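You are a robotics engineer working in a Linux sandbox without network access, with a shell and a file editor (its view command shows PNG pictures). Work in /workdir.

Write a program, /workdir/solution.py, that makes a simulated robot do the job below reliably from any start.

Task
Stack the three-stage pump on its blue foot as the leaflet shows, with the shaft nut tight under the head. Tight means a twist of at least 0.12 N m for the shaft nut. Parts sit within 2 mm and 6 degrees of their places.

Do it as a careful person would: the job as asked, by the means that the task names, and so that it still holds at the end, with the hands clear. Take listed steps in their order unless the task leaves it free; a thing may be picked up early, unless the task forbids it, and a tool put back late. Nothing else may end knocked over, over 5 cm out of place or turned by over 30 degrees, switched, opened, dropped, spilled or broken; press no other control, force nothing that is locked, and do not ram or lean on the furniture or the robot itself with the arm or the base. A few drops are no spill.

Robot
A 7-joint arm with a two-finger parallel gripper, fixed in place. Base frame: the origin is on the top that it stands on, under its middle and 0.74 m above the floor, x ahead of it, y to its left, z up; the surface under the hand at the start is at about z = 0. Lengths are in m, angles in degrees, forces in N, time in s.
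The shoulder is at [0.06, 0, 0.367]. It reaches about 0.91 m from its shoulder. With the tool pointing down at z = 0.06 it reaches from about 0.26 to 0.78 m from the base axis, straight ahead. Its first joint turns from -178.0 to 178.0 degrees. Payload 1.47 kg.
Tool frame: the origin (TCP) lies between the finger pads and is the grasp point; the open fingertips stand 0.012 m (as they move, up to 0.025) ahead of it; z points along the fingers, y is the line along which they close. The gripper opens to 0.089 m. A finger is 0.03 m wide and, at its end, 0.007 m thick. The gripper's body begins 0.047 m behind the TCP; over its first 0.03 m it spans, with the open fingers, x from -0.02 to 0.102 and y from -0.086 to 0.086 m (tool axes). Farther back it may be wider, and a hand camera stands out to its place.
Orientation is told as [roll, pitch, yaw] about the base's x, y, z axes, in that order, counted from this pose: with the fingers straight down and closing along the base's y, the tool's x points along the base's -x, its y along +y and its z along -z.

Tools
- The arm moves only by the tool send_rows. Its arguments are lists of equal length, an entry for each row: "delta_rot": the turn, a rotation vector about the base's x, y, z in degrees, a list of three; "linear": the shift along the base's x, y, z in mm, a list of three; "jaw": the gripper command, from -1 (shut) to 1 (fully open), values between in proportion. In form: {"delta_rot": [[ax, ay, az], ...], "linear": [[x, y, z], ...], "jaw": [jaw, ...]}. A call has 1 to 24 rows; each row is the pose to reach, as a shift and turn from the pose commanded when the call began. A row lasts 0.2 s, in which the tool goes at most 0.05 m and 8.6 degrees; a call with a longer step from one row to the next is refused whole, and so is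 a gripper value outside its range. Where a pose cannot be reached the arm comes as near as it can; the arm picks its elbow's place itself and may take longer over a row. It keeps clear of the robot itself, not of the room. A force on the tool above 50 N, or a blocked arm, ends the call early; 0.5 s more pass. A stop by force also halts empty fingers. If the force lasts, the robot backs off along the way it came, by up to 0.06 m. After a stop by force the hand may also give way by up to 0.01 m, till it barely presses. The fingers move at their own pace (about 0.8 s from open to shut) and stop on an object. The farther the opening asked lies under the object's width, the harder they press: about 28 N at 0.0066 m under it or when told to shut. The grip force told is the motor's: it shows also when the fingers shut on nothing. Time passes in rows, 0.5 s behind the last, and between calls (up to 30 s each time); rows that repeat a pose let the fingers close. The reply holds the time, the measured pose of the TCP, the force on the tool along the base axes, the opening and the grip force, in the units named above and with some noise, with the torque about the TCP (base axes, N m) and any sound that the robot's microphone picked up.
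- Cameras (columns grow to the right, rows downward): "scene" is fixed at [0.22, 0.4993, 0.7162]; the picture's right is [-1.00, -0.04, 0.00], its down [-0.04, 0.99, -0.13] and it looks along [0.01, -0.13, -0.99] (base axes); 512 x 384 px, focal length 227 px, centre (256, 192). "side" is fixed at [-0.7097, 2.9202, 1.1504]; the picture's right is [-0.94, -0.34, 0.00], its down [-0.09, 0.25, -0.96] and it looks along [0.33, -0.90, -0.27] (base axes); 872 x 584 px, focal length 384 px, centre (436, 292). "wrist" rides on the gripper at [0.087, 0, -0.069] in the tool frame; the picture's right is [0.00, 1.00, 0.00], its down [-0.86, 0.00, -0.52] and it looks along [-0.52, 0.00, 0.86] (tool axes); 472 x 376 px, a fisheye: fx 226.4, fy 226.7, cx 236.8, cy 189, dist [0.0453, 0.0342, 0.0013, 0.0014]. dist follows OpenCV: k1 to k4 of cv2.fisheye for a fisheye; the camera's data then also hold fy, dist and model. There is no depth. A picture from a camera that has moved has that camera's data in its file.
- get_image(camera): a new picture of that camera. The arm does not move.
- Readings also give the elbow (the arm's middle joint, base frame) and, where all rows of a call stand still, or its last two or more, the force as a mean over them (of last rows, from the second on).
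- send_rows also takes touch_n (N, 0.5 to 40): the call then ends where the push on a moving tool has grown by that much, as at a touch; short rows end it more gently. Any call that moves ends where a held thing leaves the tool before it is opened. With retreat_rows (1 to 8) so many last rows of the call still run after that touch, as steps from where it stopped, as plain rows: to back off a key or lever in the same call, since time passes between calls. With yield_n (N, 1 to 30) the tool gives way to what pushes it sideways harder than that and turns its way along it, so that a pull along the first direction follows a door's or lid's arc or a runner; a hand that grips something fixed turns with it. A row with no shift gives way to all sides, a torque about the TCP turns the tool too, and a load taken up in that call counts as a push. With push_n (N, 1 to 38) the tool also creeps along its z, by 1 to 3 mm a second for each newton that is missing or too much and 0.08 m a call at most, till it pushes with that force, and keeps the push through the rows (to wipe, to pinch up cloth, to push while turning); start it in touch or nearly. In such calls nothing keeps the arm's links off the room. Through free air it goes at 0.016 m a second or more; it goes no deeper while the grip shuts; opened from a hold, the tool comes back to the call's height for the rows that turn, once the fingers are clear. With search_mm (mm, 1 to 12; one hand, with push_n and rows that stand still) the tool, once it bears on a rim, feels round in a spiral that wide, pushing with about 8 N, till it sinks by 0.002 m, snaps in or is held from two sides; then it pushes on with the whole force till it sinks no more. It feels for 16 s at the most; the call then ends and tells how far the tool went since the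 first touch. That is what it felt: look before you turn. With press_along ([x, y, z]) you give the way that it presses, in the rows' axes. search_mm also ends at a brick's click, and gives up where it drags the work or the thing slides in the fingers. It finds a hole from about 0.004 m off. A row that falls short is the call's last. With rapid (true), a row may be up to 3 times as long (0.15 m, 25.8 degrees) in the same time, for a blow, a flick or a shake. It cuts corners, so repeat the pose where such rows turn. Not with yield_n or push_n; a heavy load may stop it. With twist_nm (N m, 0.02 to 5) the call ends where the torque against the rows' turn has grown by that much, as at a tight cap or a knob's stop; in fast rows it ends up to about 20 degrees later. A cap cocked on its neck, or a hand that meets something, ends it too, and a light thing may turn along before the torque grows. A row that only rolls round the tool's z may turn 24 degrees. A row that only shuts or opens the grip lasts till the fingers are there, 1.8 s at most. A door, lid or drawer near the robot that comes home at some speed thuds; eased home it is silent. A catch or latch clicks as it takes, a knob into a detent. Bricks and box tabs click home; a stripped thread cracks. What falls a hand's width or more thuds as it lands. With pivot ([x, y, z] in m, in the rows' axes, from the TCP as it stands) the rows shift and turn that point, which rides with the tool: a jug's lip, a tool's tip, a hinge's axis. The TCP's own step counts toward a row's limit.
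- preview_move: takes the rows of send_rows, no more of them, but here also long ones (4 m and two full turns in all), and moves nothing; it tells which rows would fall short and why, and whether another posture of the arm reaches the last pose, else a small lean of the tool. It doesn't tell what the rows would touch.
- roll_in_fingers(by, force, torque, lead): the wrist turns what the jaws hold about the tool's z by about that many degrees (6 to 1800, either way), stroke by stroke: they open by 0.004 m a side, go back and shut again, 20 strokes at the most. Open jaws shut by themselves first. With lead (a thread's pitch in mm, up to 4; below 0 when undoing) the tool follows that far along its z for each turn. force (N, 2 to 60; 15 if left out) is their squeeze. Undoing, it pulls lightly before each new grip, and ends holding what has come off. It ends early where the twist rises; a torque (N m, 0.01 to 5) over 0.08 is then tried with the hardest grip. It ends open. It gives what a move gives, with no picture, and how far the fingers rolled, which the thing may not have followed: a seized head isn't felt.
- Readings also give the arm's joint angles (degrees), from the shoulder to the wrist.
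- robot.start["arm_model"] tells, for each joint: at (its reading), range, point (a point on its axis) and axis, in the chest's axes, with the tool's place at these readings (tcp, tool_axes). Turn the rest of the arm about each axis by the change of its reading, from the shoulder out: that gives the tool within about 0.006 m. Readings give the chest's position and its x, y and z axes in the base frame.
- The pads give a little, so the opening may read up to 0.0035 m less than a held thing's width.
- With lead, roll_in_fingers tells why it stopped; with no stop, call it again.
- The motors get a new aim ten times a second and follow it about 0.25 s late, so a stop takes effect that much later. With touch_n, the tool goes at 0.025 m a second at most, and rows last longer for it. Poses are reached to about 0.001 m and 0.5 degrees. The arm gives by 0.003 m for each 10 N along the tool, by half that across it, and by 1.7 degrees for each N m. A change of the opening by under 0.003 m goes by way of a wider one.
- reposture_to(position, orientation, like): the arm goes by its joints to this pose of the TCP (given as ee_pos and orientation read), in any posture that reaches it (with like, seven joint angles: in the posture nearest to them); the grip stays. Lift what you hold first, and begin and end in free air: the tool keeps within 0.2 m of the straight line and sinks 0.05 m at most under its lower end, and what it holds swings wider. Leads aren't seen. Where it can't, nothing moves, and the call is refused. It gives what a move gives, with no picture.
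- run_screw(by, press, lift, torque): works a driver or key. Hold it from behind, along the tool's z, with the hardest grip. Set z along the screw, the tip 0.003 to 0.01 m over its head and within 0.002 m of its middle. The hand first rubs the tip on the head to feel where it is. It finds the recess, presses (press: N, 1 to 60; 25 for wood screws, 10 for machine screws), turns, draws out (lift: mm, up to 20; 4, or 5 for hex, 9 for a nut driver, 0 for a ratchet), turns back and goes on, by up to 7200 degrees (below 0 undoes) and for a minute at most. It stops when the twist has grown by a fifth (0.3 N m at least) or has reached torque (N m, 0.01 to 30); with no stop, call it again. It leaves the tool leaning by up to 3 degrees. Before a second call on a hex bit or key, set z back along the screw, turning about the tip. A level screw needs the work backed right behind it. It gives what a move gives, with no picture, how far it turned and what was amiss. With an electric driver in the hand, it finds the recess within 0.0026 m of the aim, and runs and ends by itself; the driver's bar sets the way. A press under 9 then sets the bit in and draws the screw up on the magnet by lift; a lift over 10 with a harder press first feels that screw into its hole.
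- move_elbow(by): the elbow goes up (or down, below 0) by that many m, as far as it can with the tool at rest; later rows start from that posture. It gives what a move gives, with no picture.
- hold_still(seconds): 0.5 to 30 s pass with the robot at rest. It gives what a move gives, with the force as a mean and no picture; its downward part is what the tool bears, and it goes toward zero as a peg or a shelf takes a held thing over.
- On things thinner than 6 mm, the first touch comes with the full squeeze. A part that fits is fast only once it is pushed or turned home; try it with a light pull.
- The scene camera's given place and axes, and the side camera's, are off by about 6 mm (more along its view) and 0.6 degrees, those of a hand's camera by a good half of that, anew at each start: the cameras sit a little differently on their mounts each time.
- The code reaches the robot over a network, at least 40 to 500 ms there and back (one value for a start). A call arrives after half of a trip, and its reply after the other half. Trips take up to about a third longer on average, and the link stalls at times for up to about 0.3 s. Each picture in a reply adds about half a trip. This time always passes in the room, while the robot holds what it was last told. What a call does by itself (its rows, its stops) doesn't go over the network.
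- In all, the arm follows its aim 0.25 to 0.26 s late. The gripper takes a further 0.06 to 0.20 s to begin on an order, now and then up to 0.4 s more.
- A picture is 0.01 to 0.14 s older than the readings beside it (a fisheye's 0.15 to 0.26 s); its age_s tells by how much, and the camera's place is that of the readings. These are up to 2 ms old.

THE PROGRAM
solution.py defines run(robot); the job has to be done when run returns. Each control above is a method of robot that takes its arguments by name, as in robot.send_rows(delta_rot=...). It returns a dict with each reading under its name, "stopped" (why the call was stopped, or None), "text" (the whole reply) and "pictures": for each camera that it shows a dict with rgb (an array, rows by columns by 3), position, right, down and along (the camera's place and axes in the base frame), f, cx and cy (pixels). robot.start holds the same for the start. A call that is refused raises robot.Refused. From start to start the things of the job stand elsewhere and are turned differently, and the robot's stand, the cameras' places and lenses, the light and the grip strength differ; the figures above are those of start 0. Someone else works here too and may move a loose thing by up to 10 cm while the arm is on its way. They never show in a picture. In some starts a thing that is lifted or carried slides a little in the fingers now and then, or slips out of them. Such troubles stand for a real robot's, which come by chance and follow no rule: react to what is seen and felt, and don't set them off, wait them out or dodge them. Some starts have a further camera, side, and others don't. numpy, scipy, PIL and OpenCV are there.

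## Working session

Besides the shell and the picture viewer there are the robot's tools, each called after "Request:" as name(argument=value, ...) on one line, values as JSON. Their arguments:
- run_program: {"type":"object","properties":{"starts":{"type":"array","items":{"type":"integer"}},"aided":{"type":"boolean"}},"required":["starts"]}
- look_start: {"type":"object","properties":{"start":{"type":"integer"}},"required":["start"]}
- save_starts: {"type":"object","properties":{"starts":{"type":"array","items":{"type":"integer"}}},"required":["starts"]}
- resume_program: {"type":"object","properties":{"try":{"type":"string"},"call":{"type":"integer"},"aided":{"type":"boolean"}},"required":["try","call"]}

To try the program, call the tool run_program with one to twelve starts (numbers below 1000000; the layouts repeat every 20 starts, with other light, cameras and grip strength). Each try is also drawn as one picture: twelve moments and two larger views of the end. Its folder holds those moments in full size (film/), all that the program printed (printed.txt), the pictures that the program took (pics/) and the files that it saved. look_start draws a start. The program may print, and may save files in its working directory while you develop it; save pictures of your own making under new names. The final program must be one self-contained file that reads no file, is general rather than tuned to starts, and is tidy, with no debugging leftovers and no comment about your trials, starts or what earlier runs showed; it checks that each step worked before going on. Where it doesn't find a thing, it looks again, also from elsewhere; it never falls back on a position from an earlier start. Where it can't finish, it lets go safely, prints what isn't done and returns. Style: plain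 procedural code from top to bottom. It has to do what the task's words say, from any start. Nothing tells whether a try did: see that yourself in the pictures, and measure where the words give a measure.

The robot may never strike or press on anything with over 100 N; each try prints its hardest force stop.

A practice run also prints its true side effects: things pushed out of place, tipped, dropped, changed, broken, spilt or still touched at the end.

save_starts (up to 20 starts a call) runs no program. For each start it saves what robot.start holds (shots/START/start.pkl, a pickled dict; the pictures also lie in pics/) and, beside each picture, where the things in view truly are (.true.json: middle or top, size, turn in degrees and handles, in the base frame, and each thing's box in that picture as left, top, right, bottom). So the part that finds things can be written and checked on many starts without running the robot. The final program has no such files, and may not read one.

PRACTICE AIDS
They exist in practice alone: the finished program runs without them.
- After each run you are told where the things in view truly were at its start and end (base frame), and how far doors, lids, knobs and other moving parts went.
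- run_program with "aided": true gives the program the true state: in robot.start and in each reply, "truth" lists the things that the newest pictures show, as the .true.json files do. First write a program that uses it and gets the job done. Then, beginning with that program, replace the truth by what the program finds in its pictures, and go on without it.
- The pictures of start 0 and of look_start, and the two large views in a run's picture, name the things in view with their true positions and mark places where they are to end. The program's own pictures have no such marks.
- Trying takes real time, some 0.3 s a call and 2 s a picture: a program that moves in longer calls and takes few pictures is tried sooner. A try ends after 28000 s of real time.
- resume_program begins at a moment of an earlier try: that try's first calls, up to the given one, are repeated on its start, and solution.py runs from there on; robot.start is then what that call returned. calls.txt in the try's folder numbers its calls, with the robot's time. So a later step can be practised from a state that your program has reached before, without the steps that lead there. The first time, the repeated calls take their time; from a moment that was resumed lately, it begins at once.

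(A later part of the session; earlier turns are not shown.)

Request:
run_program(starts=[100,101,102,103,104,105,106,107,108,109], aided=true)

```text
start 100: the program ran to its end; ended at 19 s after 17 calls; force stops 0; side effects: none; picture: runs/010_start100/film.png
truly, at the start (base frame, m): shaft spacer middle [0.441, 0.343, 0.008], turned -147.0 degrees; stage chamber middle [0.149, 0.392, 0.019], turned -137.0 degrees; stage impeller middle [0.484, 0.272, 0.008], turned 98.0 degrees; shaft spacer middle [0.348, 0.634, 0.008], turned 90.0 degrees; stage chamber middle [0.475, 0.578, 0.019], turned 128.0 degrees; stage impeller middle [0.278, -0.054, 0.008], turned -73.0 degrees; shaft spacer middle [0.404, 0.4, 0.008], turned 31.0 degrees; stage chamber middle [0.31, 0.408, 0.019], turned -153.0 degrees; stage impeller middle [0.457, 0.152, 0.008], turned -159.0 degrees; pump head middle [0.192, 0.127, 0.019], turned 67.0 degrees; shaft nut middle [0.362, -0.077, 0.008], turned -78.0 degrees
truly, at the end (base frame, m): stage chamber middle [0.149, 0.392, 0.019], turned -137.0 degrees; stage impeller middle [0.484, 0.272, 0.008], turned 98.0 degrees; stage chamber middle [0.475, 0.578, 0.019], turned 128.0 degrees; stage impeller middle [0.278, -0.054, 0.008], turned -73.0 degrees; stage chamber middle [0.31, 0.408, 0.019], turned -153.0 degrees; stage impeller middle [0.457, 0.152, 0.008], turned -159.0 degrees; pump head middle [0.192, 0.127, 0.019], turned 67.0 degrees
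[57.1, -41.3, 19.4, 156.1, 26.2, 29.4, -18.9] [-0.0396, -0.1195, 0.621] 3.5 None
102 [79.7, -39.1, 24.9, 159.0, 35.7, 24.3, -25.8] [0.0111, -0.1424, 0.6235] 5.3 None
72 [55.7, -38.5, 19.3, 159.8, 27.4, 22.8, -19.5] [-0.0343, -0.1057, 0.627] 7.4 None
40 [28.9, -37.8, 13.0, 160.5, 18.8, 21.0, -13.6] [-0.067, -0.058, 0.631] 9.6 None
5 [-0.8, -37.0, 7.0, 160.8, 9.8, 20.4, -6.5] [-0.0756, 0.0087, 0.6295] 12.7 None
-30 [-30.3, -37.1, 0.0, 161.2, 0.6, 19.5, -1.0] [-0.0582, 0.0668, 0.6335] 15.8 None
-65 [-60.5, -37.2, -5.4, 161.1, -8.6, 20.0, 6.3] [-0.01, 0.118, 0.6334] 18.9 None

start 101: the program crashed; ended at 1 s after 2 calls; force stops 0; side effects: none; picture: runs/010_start101/film.png
truly, at the start (base frame, m): shaft spacer middle [0.311, -0.272, 0.008], turned -7.0 degrees; stage chamber middle [0.16, -0.548, 0.019], turned 90.0 degrees; stage impeller middle [0.381, -0.375, 0.008], turned 83.0 degrees; shaft spacer middle [0.301, -0.468, 0.008], turned -143.0 degrees; stage chamber middle [0.2, -0.759, 0.019], turned -98.0 degrees; stage impeller middle [0.156, -0.437, 0.008], turned -73.0 degrees; shaft spacer middle [0.362, -0.215, 0.008], turned 111.0 degrees; stage chamber middle [0.339, -0.626, 0.019], turned 106.0 degrees; stage impeller middle [0.331, 0.092, 0.008], turned -92.0 degrees; pump head middle [0.219, 0.03, 0.019], turned 82.0 degrees; shaft nut middle [0.358, -0.502, 0.008], turned -133.0 degrees; leaflet middle [-0.045, -0.458, 0.133], turned 93.0 degrees
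truly, at the end (base frame, m): shaft spacer middle [0.311, -0.272, 0.008], turned -7.0 degrees; stage chamber middle [0.16, -0.548, 0.019], turned 90.0 degrees; stage impeller middle [0.381, -0.375, 0.008], turned 83.0 degrees; shaft spacer middle [0.301, -0.468, 0.008], turned -143.0 degrees; stage chamber middle [0.2, -0.759, 0.019], turned -98.0 degrees; stage impeller middle [0.156, -0.437, 0.008], turned -73.0 degrees; shaft spacer middle [0.362, -0.215, 0.008], turned 111.0 degrees; stage chamber middle [0.339, -0.626, 0.019], turned 106.0 degrees; stage impeller middle [0.331, 0.092, 0.008], turned -92.0 degrees; pump head middle [0.219, 0.03, 0.019], turned 82.0 degrees; shaft nut middle [0.358, -0.502, 0.008], turned -133.0 degrees; leaflet middle [-0.045, -0.458, 0.133], turned 93.0 degrees
Traceback (most recent call last):
  File "solution.py", line 11, in run
    r=a.rep(polar(az0,0.40,0.38),lean(az0,36),like=[az0,-35,0,130,0,40,0]); print(r['joint angles'],r['elbow'],r['time_s'],r['stopped'])
  File "/workdir/devlib.py", line 38, in rep
    s.last=s.r.reposture_to(position=list(map(float,p)),orientation=ori(R),**kw)
           ~~~~~~~~~~~~~~~~^^^^^^^^^^^^^^^^^^^^^^^^^^^^^^^^^^^^^^^^^^^^^^^^^^^^^
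Refused: it found no way there; nothing moved

start 102: the program ran to its end; ended at 26 s after 18 calls; force stops 0; side effects: none; picture: runs/010_start102/film.png
truly, at the start (base frame, m): shaft spacer middle [0.466, 0.015, 0.008], turned 20.0 degrees; stage chamber middle [0.49, 0.115, 0.019], turned -42.0 degrees; stage impeller middle [0.42, -0.275, 0.008], turned -76.0 degrees; shaft spacer middle [0.419, 0.048, 0.008], turned 122.0 degrees; stage chamber middle [0.417, 0.238, 0.019], turned 31.0 degrees; stage impeller middle [0.65, 0.009, 0.008], turned 1.0 degrees; shaft spacer middle [0.609, 0.091, 0.008], turned 30.0 degrees; stage chamber middle [0.284, -0.115, 0.019], turned 161.0 degrees; stage impeller middle [0.715, -0.102, 0.008], turned -149.0 degrees; pump head middle [0.6, -0.427, 0.019], turned 94.0 degrees; shaft nut middle [0.546, -0.261, 0.008], turned -98.0 degrees; leaflet middle [0.728, 0.177, 0.133], turned -47.0 degrees
truly, at the end (base frame, m): stage chamber middle [0.49, 0.115, 0.019], turned -42.0 degrees; stage impeller middle [0.42, -0.275, 0.008], turned -76.0 degrees; shaft spacer middle [0.419, 0.048, 0.008], turned 122.0 degrees; stage chamber middle [0.417, 0.238, 0.019], turned 31.0 degrees; stage impeller middle [0.65, 0.009, 0.008], turned 1.0 degrees; stage chamber middle [0.284, -0.115, 0.019], turned 161.0 degrees; stage impeller middle [0.715, -0.102, 0.008], turned -149.0 degrees; pump head middle [0.6, -0.427, 0.019], turned 94.0 degrees
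[14.2, -41.1, -19.1, 156.3, -26.2, 28.9, 18.7] [-0.0872, -0.0568, 0.6203] 5.3 None
-65 [-36.4, -41.5, -32.5, 158.1, -44.1, 27.3, 30.1] [-0.0857, 0.0702, 0.6148] 9.3 None
-30 [-9.5, -39.3, -24.4, 158.9, -32.9, 24.2, 22.3] [-0.0895, 0.0042, 0.6253] 12.8 None
5 [19.1, -38.1, -16.0, 160.3, -23.8, 22.2, 17.9] [-0.0662, -0.06, 0.6292] 16.4 None
40 [49.1, -37.1, -11.0, 160.6, -15.5, 20.6, 10.9] [-0.0223, -0.1093, 0.6306] 20.0 None
72 [76.5, -37.2, -5.5, 161.4, -8.8, 19.8, 6.3] [0.033, -0.1319, 0.6317] 22.4 None
102 [102.0, -36.0, 0.1, 160.3, 0.6, 19.6, -0.2] [0.0854, -0.1273, 0.6347] 24.9 None

start 103: the program ran to its end; ended at 23 s after 17 calls; force stops 0; side effects: none; picture: runs/010_start103/film.png
truly, at the start (base frame, m): stage chamber middle [0.275, 0.346, 0.019], turned -54.0 degrees; stage impeller middle [0.487, 0.141, 0.008], turned -153.0 degrees; shaft spacer middle [0.274, 0.498, 0.008], turned -169.0 degrees; stage chamber middle [0.079, 0.307, 0.019], turned 125.0 degrees; stage impeller middle [0.449, 0.46, 0.008], turned 82.0 degrees; shaft spacer middle [0.727, 0.257, 0.008], turned 118.0 degrees; stage chamber middle [0.306, 0.108, 0.019], turned 109.0 degrees; stage impeller middle [0.65, 0.289, 0.008], turned -90.0 degrees; pump head middle [0.748, 0.436, 0.019], turned 118.0 degrees; leaflet middle [0.498, 0.633, 0.133], turned -2.0 degrees
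truly, at the end (base frame, m): shaft spacer middle [0.591, 0.16, 0.008], turned -77.0 degrees; stage chamber middle [0.275, 0.346, 0.019], turned -54.0 degrees; stage impeller middle [0.487, 0.141, 0.008], turned -153.0 degrees; shaft spacer middle [0.274, 0.498, 0.008], turned -169.0 degrees; stage chamber middle [0.079, 0.307, 0.019], turned 125.0 degrees; stage impeller middle [0.449, 0.46, 0.008], turned 82.0 degrees; shaft spacer middle [0.727, 0.257, 0.008], turned 118.0 degrees; stage chamber middle [0.306, 0.108, 0.019], turned 109.0 degrees; stage impeller middle [0.65, 0.289, 0.008], turned -90.0 degrees; pump head middle [0.748, 0.436, 0.019], turned 118.0 degrees; shaft nut middle [0.613, 0.216, 0.008], turned 147.0 degrees
[82.9, -40.5, -15.1, 156.6, -20.8, 27.9, 15.1] [0.0535, -0.1537, 0.6234] 4.5 None
102 [108.9, -36.6, -8.5, 160.2, -12.8, 20.4, 9.0] [0.1099, -0.1232, 0.6339] 6.5 None
72 [83.5, -38.3, -14.0, 161.0, -19.7, 21.2, 13.8] [0.0578, -0.143, 0.6277] 9.1 None
40 [57.4, -38.3, -20.7, 160.2, -28.7, 22.0, 20.1] [-0.0018, -0.129, 0.6271] 11.7 None
5 [28.4, -40.0, -26.6, 158.9, -37.7, 25.3, 26.7] [-0.0635, -0.0926, 0.6233] 15.4 None
-30 [1.9, -42.7, -34.0, 157.8, -47.5, 29.6, 34.2] [-0.1049, -0.0331, 0.6111] 19.1 None
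-65 [-24.4, -47.0, -41.5, 156.9, -57.6, 35.0, 41.2] [-0.1244, 0.046, 0.5969] 22.7 None

start 104: the program ran to its end; ended at 22 s after 18 calls; force stops 0; side effects: none; picture: runs/010_start104/film.png
truly, at the start (base frame, m): shaft spacer middle [0.64, 0.41, 0.008], turned -16.0 degrees; stage chamber middle [0.278, 0.351, 0.019], turned 156.0 degrees; stage impeller middle [0.616, 0.157, 0.008], turned -106.0 degrees; shaft spacer middle [0.179, 0.339, 0.008], turned -120.0 degrees; stage chamber middle [0.065, 0.414, 0.019], turned -17.0 degrees; stage impeller middle [0.547, 0.309, 0.008], turned -85.0 degrees; shaft spacer middle [0.595, 0.432, 0.008], turned -179.0 degrees; stage chamber middle [0.379, 0.114, 0.019], turned 50.0 degrees; stage impeller middle [0.667, 0.273, 0.008], turned -110.0 degrees; pump head middle [0.774, 0.441, 0.019], turned -86.0 degrees; shaft nut middle [0.477, 0.204, 0.008], turned 169.0 degrees
truly, at the end (base frame, m): shaft spacer middle [0.64, 0.41, 0.008], turned -16.0 degrees; stage chamber middle [0.278, 0.351, 0.019], turned 156.0 degrees; stage impeller middle [0.616, 0.157, 0.008], turned -106.0 degrees; shaft spacer middle [0.179, 0.339, 0.008], turned -120.0 degrees; stage chamber middle [0.065, 0.414, 0.019], turned -17.0 degrees; stage impeller middle [0.547, 0.309, 0.008], turned -85.0 degrees; shaft spacer middle [0.595, 0.432, 0.008], turned -179.0 degrees; stage chamber middle [0.379, 0.114, 0.019], turned 50.0 degrees; stage impeller middle [0.667, 0.273, 0.008], turned -110.0 degrees; pump head middle [0.774, 0.441, 0.019], turned -86.0 degrees
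[-33.2, -41.1, 19.0, 156.2, 26.2, 29.1, -19.1] [-0.06, 0.1006, 0.6205] 4.9 None
-65 [-73.2, -37.9, 9.5, 161.1, 14.3, 20.9, -10.7] [0.0281, 0.1368, 0.6309] 8.2 None
-30 [-43.9, -37.6, 16.3, 160.1, 23.6, 21.7, -17.2] [-0.0294, 0.108, 0.6286] 11.0 None
5 [-14.8, -38.5, 23.0, 159.1, 32.6, 23.5, -23.4] [-0.0774, 0.0585, 0.6287] 13.9 None
40 [13.2, -40.6, 30.4, 158.7, 42.2, 25.9, -29.8] [-0.1016, -0.0133, 0.6166] 17.0 None
72 [37.1, -44.1, 36.7, 157.4, 50.3, 31.2, -36.2] [-0.0968, -0.0807, 0.6091] 18.9 None
102 [81.5, -39.1, 23.7, 159.1, 32.8, 24.1, -22.9] [0.0152, -0.1436, 0.6242] 21.4 None

start 105: the program ran to its end; ended at 22 s after 18 calls; force stops 0; side effects: none; picture: runs/010_start105/film.png
truly, at the start (base frame, m): shaft spacer middle [0.553, 0.28, 0.008], turned -36.0 degrees; stage chamber middle [0.238, 0.275, 0.019], turned -155.0 degrees; stage impeller middle [0.486, 0.147, 0.008], turned -106.0 degrees; shaft spacer middle [0.418, 0.463, 0.008], turned -91.0 degrees; stage chamber middle [0.034, 0.303, 0.019], turned 73.0 degrees; stage impeller middle [0.742, 0.397, 0.008], turned 157.0 degrees; shaft spacer middle [0.482, 0.219, 0.008], turned -166.0 degrees; stage chamber middle [0.363, 0.17, 0.019], turned 88.0 degrees; stage impeller middle [0.564, 0.448, 0.008], turned -98.0 degrees; pump head middle [0.779, 0.168, 0.019], turned -85.0 degrees; shaft nut middle [0.346, 0.433, 0.008], turned -147.0 degrees
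truly, at the end (base frame, m): shaft spacer middle [0.553, 0.28, 0.008], turned -36.0 degrees; stage chamber middle [0.238, 0.275, 0.019], turned -155.0 degrees; stage impeller middle [0.486, 0.147, 0.008], turned -106.0 degrees; shaft spacer middle [0.418, 0.463, 0.008], turned -91.0 degrees; stage chamber middle [0.034, 0.303, 0.019], turned 73.0 degrees; stage impeller middle [0.742, 0.397, 0.008], turned 157.0 degrees; shaft spacer middle [0.482, 0.219, 0.008], turned -166.0 degrees; stage chamber middle [0.363, 0.17, 0.019], turned 88.0 degrees; stage impeller middle [0.564, 0.448, 0.008], turned -98.0 degrees; pump head middle [0.779, 0.168, 0.019], turned -85.0 degrees; shaft nut middle [0.346, 0.433, 0.008], turned -147.0 degrees
[8.8, -40.8, -17.9, 156.4, -25.1, 28.5, 18.4] [-0.0858, -0.0408, 0.6214] 4.0 None
-65 [-38.4, -41.4, -30.2, 159.1, -41.8, 26.3, 29.7] [-0.0833, 0.0787, 0.6168] 7.6 None
-30 [-10.0, -39.5, -23.1, 159.8, -32.6, 23.9, 23.0] [-0.0905, 0.0065, 0.6222] 10.8 None
5 [19.0, -38.3, -16.1, 160.0, -23.8, 22.4, 17.2] [-0.0689, -0.0614, 0.6292] 14.0 None
40 [47.7, -37.1, -9.2, 160.4, -13.4, 20.9, 9.3] [-0.0306, -0.1043, 0.6307] 17.2 None
72 [75.5, -37.2, -4.5, 161.5, -6.1, 19.6, 4.0] [0.0314, -0.1364, 0.6366] 19.4 None
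102 [101.8, -37.0, 0.1, 161.4, 0.6, 19.5, -0.4] [0.0859, -0.1348, 0.6301] 21.6 None

start 106: the program ran to its end; ended at 19 s after 17 calls; force stops 0; side effects: none; picture: runs/010_start106/film.png
truly, at the start (base frame, m): shaft spacer middle [0.447, 0.138, 0.008], turned 164.0 degrees; stage chamber middle [0.53, 0.085, 0.019], turned 140.0 degrees; stage impeller middle [0.48, -0.347, 0.008], turned -49.0 degrees; shaft spacer middle [0.418, 0.063, 0.008], turned -89.0 degrees; stage chamber middle [0.269, 0.126, 0.019], turned 120.0 degrees; stage impeller middle [0.755, -0.158, 0.008], turned 83.0 degrees; shaft spacer middle [0.653, -0.108, 0.008], turned 176.0 degrees; stage chamber middle [0.383, -0.224, 0.019], turned 108.0 degrees; stage impeller middle [0.579, -0.181, 0.008], turned -27.0 degrees; pump head middle [0.629, -0.3, 0.019], turned 145.0 degrees; shaft nut middle [0.322, 0.01, 0.008], turned 121.0 degrees
truly, at the end (base frame, m): shaft spacer middle [0.447, 0.138, 0.008], turned 164.0 degrees; stage chamber middle [0.53, 0.085, 0.019], turned 140.0 degrees; stage impeller middle [0.48, -0.347, 0.008], turned -49.0 degrees; shaft spacer middle [0.418, 0.063, 0.008], turned -89.0 degrees; stage chamber middle [0.269, 0.126, 0.019], turned 120.0 degrees; stage impeller middle [0.755, -0.158, 0.008], turned 83.0 degrees; shaft spacer middle [0.653, -0.108, 0.008], turned 176.0 degrees; stage chamber middle [0.383, -0.224, 0.019], turned 108.0 degrees; stage impeller middle [0.579, -0.181, 0.008], turned -27.0 degrees; pump head middle [0.629, -0.3, 0.019], turned 145.0 degrees; shaft nut middle [0.322, 0.01, 0.008], turned 121.0 degrees
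[-20.4, -40.4, -15.8, 156.4, -21.4, 28.1, 15.2] [-0.0903, 0.0388, 0.6231] 4.3 None
-65 [-46.2, -38.9, -22.0, 159.6, -30.8, 23.3, 21.7] [-0.0547, 0.0909, 0.6277] 6.1 None
-30 [-18.2, -37.6, -13.8, 160.5, -21.4, 21.4, 15.8] [-0.0769, 0.0311, 0.631] 9.3 None
5 [12.9, -37.8, -9.5, 161.1, -13.8, 20.7, 9.8] [-0.0728, -0.0396, 0.6311] 12.1 None
40 [42.1, -36.9, -2.7, 160.8, -4.5, 20.0, 3.2] [-0.0409, -0.0928, 0.6349] 14.9 None
72 [69.6, -36.8, 3.0, 161.1, 4.1, 19.7, -2.5] [0.013, -0.1251, 0.632] 16.9 None
102 [96.6, -36.9, 6.3, 160.7, 10.2, 20.3, -7.6] [0.0689, -0.1343, 0.6317] 18.8 None

start 107: the program crashed; ended at 1 s after 2 calls; force stops 0; side effects: none; picture: runs/010_start107/film.png
truly, at the start (base frame, m): shaft spacer middle [0.319, -0.732, 0.008], turned -177.0 degrees; stage chamber middle [0.172, -0.64, 0.019], turned 174.0 degrees; stage impeller middle [0.302, -0.109, 0.008], turned -145.0 degrees; shaft spacer middle [0.132, -0.466, 0.008], turned 77.0 degrees; stage chamber middle [0.205, -0.785, 0.019], turned 176.0 degrees; stage impeller middle [0.141, -0.219, 0.008], turned -178.0 degrees; shaft spacer middle [0.273, -0.333, 0.008], turned -11.0 degrees; stage chamber middle [0.338, -0.617, 0.019], turned 85.0 degrees; stage impeller middle [0.422, -0.38, 0.008], turned -59.0 degrees; pump head middle [0.437, -0.115, 0.019], turned -113.0 degrees; leaflet middle [-0.028, -0.449, 0.133], turned 95.0 degrees; leaflet middle [-0.321, -0.465, 0.133], turned -90.0 degrees
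truly, at the end (base frame, m): shaft spacer middle [0.319, -0.732, 0.008], turned -177.0 degrees; stage chamber middle [0.172, -0.64, 0.019], turned 174.0 degrees; stage impeller middle [0.302, -0.109, 0.008], turned -145.0 degrees; shaft spacer middle [0.132, -0.466, 0.008], turned 77.0 degrees; stage chamber middle [0.205, -0.785, 0.019], turned 176.0 degrees; stage impeller middle [0.141, -0.219, 0.008], turned -178.0 degrees; shaft spacer middle [0.273, -0.333, 0.008], turned -11.0 degrees; stage chamber middle [0.338, -0.617, 0.019], turned 85.0 degrees; stage impeller middle [0.422, -0.38, 0.008], turned -59.0 degrees; pump head middle [0.437, -0.115, 0.019], turned -113.0 degrees; leaflet middle [-0.028, -0.449, 0.133], turned 95.0 degrees; leaflet middle [-0.321, -0.465, 0.133], turned -90.0 degrees
Traceback (most recent call last):
  File "solution.py", line 11, in run
    r=a.rep(polar(az0,0.40,0.38),lean(az0,36),like=[az0,-35,0,130,0,40,0]); print(r['joint angles'],r['elbow'],r['time_s'],r['stopped'])
  File "/workdir/devlib.py", line 38, in rep
    s.last=s.r.reposture_to(position=list(map(float,p)),orientation=ori(R),**kw)
           ~~~~~~~~~~~~~~~~^^^^^^^^^^^^^^^^^^^^^^^^^^^^^^^^^^^^^^^^^^^^^^^^^^^^^
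Refused: it found no way there; nothing moved

start 108: the program ran to its end; ended at 27 s after 18 calls; force stops 0; side effects: none; picture: runs/010_start108/film.png
truly, at the start (base frame, m): shaft spacer middle [0.482, 0.427, 0.008], turned 89.0 degrees; stage chamber middle [0.297, 0.41, 0.019], turned 103.0 degrees; stage impeller middle [0.416, 0.138, 0.008], turned -34.0 degrees; shaft spacer middle [0.673, 0.284, 0.008], turned -1.0 degrees; stage chamber middle [0.172, 0.454, 0.019], turned -84.0 degrees; stage impeller middle [0.596, 0.222, 0.008], turned -176.0 degrees; shaft spacer middle [0.692, 0.161, 0.008], turned -29.0 degrees; stage chamber middle [0.172, 0.195, 0.019], turned 67.0 degrees; stage impeller middle [0.766, 0.265, 0.008], turned 171.0 degrees; pump head middle [0.768, 0.432, 0.019], turned -24.0 degrees; shaft nut middle [0.558, 0.374, 0.008], turned 129.0 degrees
truly, at the end (base frame, m): shaft spacer middle [0.482, 0.427, 0.008], turned 89.0 degrees; stage chamber middle [0.297, 0.41, 0.019], turned 103.0 degrees; stage impeller middle [0.416, 0.138, 0.008], turned -34.0 degrees; shaft spacer middle [0.673, 0.284, 0.008], turned -1.0 degrees; stage chamber middle [0.172, 0.454, 0.019], turned -84.0 degrees; stage impeller middle [0.596, 0.222, 0.008], turned -176.0 degrees; shaft spacer middle [0.692, 0.161, 0.008], turned -29.0 degrees; stage chamber middle [0.172, 0.195, 0.019], turned 67.0 degrees; stage impeller middle [0.766, 0.265, 0.008], turned 171.0 degrees; pump head middle [0.768, 0.432, 0.019], turned -24.0 degrees; shaft nut middle [0.558, 0.374, 0.008], turned 129.0 degrees
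[41.8, -41.2, 19.1, 156.2, 25.2, 29.0, -17.9] [-0.0693, -0.0898, 0.6211] 4.1 None
102 [77.8, -40.6, 27.2, 159.2, 38.4, 25.5, -27.8] [0.0036, -0.1467, 0.6221] 7.8 None
72 [53.8, -37.9, 21.1, 158.9, 30.0, 23.2, -21.2] [-0.0373, -0.1049, 0.6266] 10.6 None
40 [27.7, -38.0, 14.3, 160.3, 21.2, 21.9, -15.5] [-0.071, -0.0542, 0.627] 13.5 None
5 [-1.8, -35.9, 7.7, 159.9, 11.8, 20.4, -8.8] [-0.0698, 0.0119, 0.6309] 17.5 None
-30 [-31.7, -36.9, 2.6, 160.7, 2.4, 20.2, -1.0] [-0.0534, 0.0729, 0.6326] 22.4 None
-65 [-61.3, -35.4, -3.6, 160.5, -6.4, 18.6, 5.5] [-0.002, 0.1102, 0.6348] 26.3 None

start 109: the program ran to its end; ended at 18 s after 17 calls; force stops 0; side effects: none; picture: runs/010_start109/film.png
truly, at the start (base frame, m): shaft spacer middle [0.549, 0.264, 0.008], turned -108.0 degrees; stage chamber middle [0.301, 0.407, 0.019], turned 6.0 degrees; stage impeller middle [0.446, 0.16, 0.008], turned -33.0 degrees; shaft spacer middle [0.556, 0.363, 0.008], turned 119.0 degrees; stage chamber middle [0.142, 0.381, 0.019], turned 97.0 degrees; stage impeller middle [0.648, 0.506, 0.008], turned -132.0 degrees; shaft spacer middle [0.325, 0.196, 0.008], turned -65.0 degrees; stage chamber middle [0.195, 0.26, 0.019], turned 0.0 degrees; stage impeller middle [0.754, 0.401, 0.008], turned 98.0 degrees; pump head middle [0.67, 0.269, 0.019], turned 52.0 degrees; shaft nut middle [0.379, 0.43, 0.008], turned -106.0 degrees; leaflet middle [0.341, 0.628, 0.133], turned 5.0 degrees
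truly, at the end (base frame, m): shaft spacer middle [0.549, 0.264, 0.008], turned -108.0 degrees; stage chamber middle [0.301, 0.407, 0.019], turned 6.0 degrees; stage impeller middle [0.446, 0.16, 0.008], turned -33.0 degrees; shaft spacer middle [0.556, 0.363, 0.008], turned 119.0 degrees; stage chamber middle [0.142, 0.381, 0.019], turned 97.0 degrees; stage impeller middle [0.648, 0.506, 0.008], turned -132.0 degrees; stage chamber middle [0.195, 0.26, 0.019], turned 0.0 degrees; stage impeller middle [0.754, 0.401, 0.008], turned 98.0 degrees; pump head middle [0.67, 0.269, 0.019], turned 52.0 degrees; shaft nut middle [0.379, 0.43, 0.008], turned -106.0 degrees
[63.0, -41.0, 18.4, 156.3, 24.8, 28.9, -17.9] [-0.025, -0.1308, 0.6185] 3.5 None
102 [82.2, -38.9, 23.2, 159.5, 33.1, 23.4, -23.5] [0.0192, -0.1405, 0.6214] 4.9 None
72 [57.1, -37.5, 17.1, 159.6, 24.8, 22.0, -17.7] [-0.0306, -0.1111, 0.6302] 6.9 None
40 [30.6, -37.2, 10.9, 161.0, 16.6, 20.2, -12.2] [-0.0633, -0.0614, 0.6351] 8.8 None
5 [1.0, -36.7, 5.0, 161.0, 7.8, 19.6, -5.2] [-0.0725, 0.0003, 0.6341] 11.5 None
-30 [-29.0, -37.3, -1.3, 161.2, -1.6, 20.0, 0.5] [-0.0588, 0.0665, 0.634] 14.3 None
-65 [-59.3, -36.9, -6.9, 160.5, -10.4, 20.7, 7.6] [-0.0129, 0.115, 0.6314] 17.3 None
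```

```bash
mkdir -p /workdir/src; cd /workdir; cat > src/a_head.py <<'E'
"""Stacks the three-stage pump on its foot: (spacer, chamber, impeller) x 3, shaft nut, head.

Parts are gripped with the hand leaning, so that the shaft passes beside the hand and the hand
camera looks down the part's bore. Lengths are in m and angles in degrees throughout.
"""
from types import SimpleNamespace

import cv2
import numpy as np
from scipy.ndimage import maximum_filter
from scipy.optimize import least_squares
from scipy.spatial.transform import Rotation

UP = np.array([0.0, 0.0, 1.0])
FINGERS_DOWN = np.diag([-1.0, 1.0, -1.0])
SHOULDER = np.array([0.06, 0.0, 0.0])
FULL_OPENING = 0.0889


class GiveUp(Exception):
    """The job cannot go on."""


E
cat > src/b_pose.py <<'E'
# ---------------------------------------------------------------- poses
# A pose is (position, axes). Paths are laid out in polar form about the shoulder:
# [azimuth, radius, height, turn, lean, roll], turn being the heading counted from straight outward.

def wrap(angle, period=360.0):
    return (angle + period / 2) % period - period / 2


def heading(angle):
    angle = np.radians(angle)
    return np.stack([np.cos(angle), np.sin(angle), 0 * angle], -1)


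def azimuth(point):
    return np.degrees(np.arctan2(point[1] - SHOULDER[1], point[0] - SHOULDER[0]))


def radius(point):
    return np.hypot(point[0] - SHOULDER[0], point[1] - SHOULDER[1])


def apart(a, b):
    return np.hypot(a[0] - b[0], a[1] - b[1])


def at_height(point, z):
    return np.array([point[0], point[1], z])


def rotation(vector):
    return Rotation.from_rotvec(vector, degrees=True).as_matrix()


def rotation_vector(matrix):
    return Rotation.from_matrix(matrix).as_rotvec(degrees=True)


def tool_axes(orientation):
    return Rotation.from_euler("xyz", orientation, degrees=True).as_matrix() @ FINGERS_DOWN


def orientation_of(axes):
    return Rotation.from_matrix(axes @ FINGERS_DOWN).as_euler("xyz", degrees=True)


def leaning(direction, lean):
    """Tool axes with the fingers pointing down and towards direction, the camera on top."""
    return tool_axes([0.0, lean, direction + 180.0])


def to_polar(position, axes):
    roll, lean, yaw = orientation_of(axes)
    az = azimuth(position)
    return np.array([az, radius(position), position[2], wrap(yaw - 180.0 - az), lean, roll])


def from_polar(polar):
    az, r, z, turn, lean, roll = np.moveaxis(np.asarray(polar, float), -1, 0)
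    position = SHOULDER + heading(az) * r[..., None] + UP * z[..., None]
    return position, tool_axes(np.stack([roll, lean, az + turn + 180.0], -1))


def through(corners, step=0.035):
    """The polar poses along straight polar legs, one for each row of motion."""
    path = []
    for a, b in zip(corners[:-1], corners[1:]):
        d = b - a
        length = np.linalg.norm([np.radians(d[0]) * max(a[1], b[1]), d[1], d[2]])
        turn = np.linalg.norm([d[0] + d[3], d[4], d[5]])
        count = int(np.ceil(max(length / step, turn / 7.5)))
        path += [a + d * (i + 1) / count for i in range(count)]
    return np.array(path or [corners[-1]])


# ---------------------------------------------------------------- commands to the arm

def pose(job):
    return np.array(job.reading["ee_pos"]), tool_axes(job.reading["orientation"])


def polar_pose(job):
    polar = to_polar(*pose(job))
    wrist = job.reading["joint angles"][6]
    if abs(polar[3]) > 150 and polar[3] * wrist > 0:
        polar[3] -= np.sign(polar[3]) * 360
    return polar


def fell_short(reading):
    return any(key.startswith("out of reach") for key in reading)


def rows(job, shifts, turns):
    return dict(linear=(np.asarray(shifts) * 1000).tolist(), delta_rot=np.asarray(turns, float).tolist(),
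                jaw=[job.jaw] * len(shifts))


def send(job, shifts, turns, **options):
    """Runs the rows; tells whether they ran to their end."""
    job.reading = job.robot.send_rows(**rows(job, shifts, turns), **options)
    return not job.reading["stopped"] and not fell_short(job.reading)


def shift(job, by, turn=(0.0, 0.0, 0.0), step=0.02, rest=0, **options):
    """A short straight move, counted from the pose last commanded."""
    count = int(np.clip(np.ceil(max(np.linalg.norm(by) / step, np.linalg.norm(turn) / 6)), 1, 24 - rest))
    share = np.minimum(np.arange(1, count + rest + 1) / count, 1.0)[:, None]
    return send(job, share * by, share * turn, **options)


def follow(job, path):
    """Moves along a path; tells whether the hand got to its end."""
    for piece in np.array_split(path, int(np.ceil(len(path) / 24))):
        position, axes = pose(job)
        positions, all_axes = from_polar(piece)
        if not send(job, positions - position, rotation_vector(all_axes @ axes.T)):
            return False
    return True


def settle(job, position, axes, rounds=3):
    """Closes in on a nearby pose, averaging out the arm's scatter."""
    for n in range(rounds):
        now, now_axes = pose(job)
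        off, turn = position - now, rotation_vector(axes @ now_axes.T)
        if np.linalg.norm(off) < 0.0005 and np.linalg.norm(turn) < 0.5:
            break
        gain = 1.0 if np.linalg.norm(off) > 0.003 else 1.0 / (n + 1) ** 0.7
        if not shift(job, off * gain, turn * gain):
            return False
    return True


def set_opening(job, width):
    job.jaw = float(np.clip(2 * width / FULL_OPENING - 1, -1, 1))
    shift(job, np.zeros(3), rest=2)


def previewed(job, path):
    """Asks the robot whether it can follow a path from where it is."""
    position, axes = pose(job)
    positions, all_axes = from_polar(path[np.unique(np.linspace(len(path) - 1, 0, 24).round().astype(int))])
    try:
        reply = job.robot.preview_move(**rows(job, positions - position, rotation_vector(all_axes @ axes.T)))
    except job.robot.Refused:
        return False
    return not str(reply.get("would fall short")).startswith("row")


E
cat > solution.py <<'E'
import pickle
for f in ('a_head','b_pose'): exec(open(f'/workdir/src/{f}.py').read())
def run(robot):
    job=SimpleNamespace(robot=robot,reading=robot.start,jaw=1.0)
    v=polar_pose(job)
    azs=[-65,-30,5,40,72,102]
    if v[0]>18: azs=azs[::-1]
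    a=v.copy(); a[2]=max(a[2],0.36)
    b=np.array([v[0],0.45,0.36,0,36,0])
    follow(job,through([v,a,b])); j0=job.reading['joint angles']
    job.reading=robot.move_elbow(by=0.3); print(j0,job.reading['joint angles'],job.reading['time_s'])
    for k,t in enumerate(azs):
        path=through([polar_pose(job),np.array([t,0.45,0.34,0,32,0])])
        if k==0 and v[0]>80: print({k:v for k,v in robot.preview_move(**rows(job,[[0,0,0.01]],[[0,0,0]])).items() if k!='truth'})
        ok=follow(job,path)
        if not ok or k in(0,5): print(ok,job.reading['joint angles'])
        pickle.dump(robot.get_image(camera='wrist'),open(f'v{k}.pkl','wb'))
E
```

```text
(no output)
```

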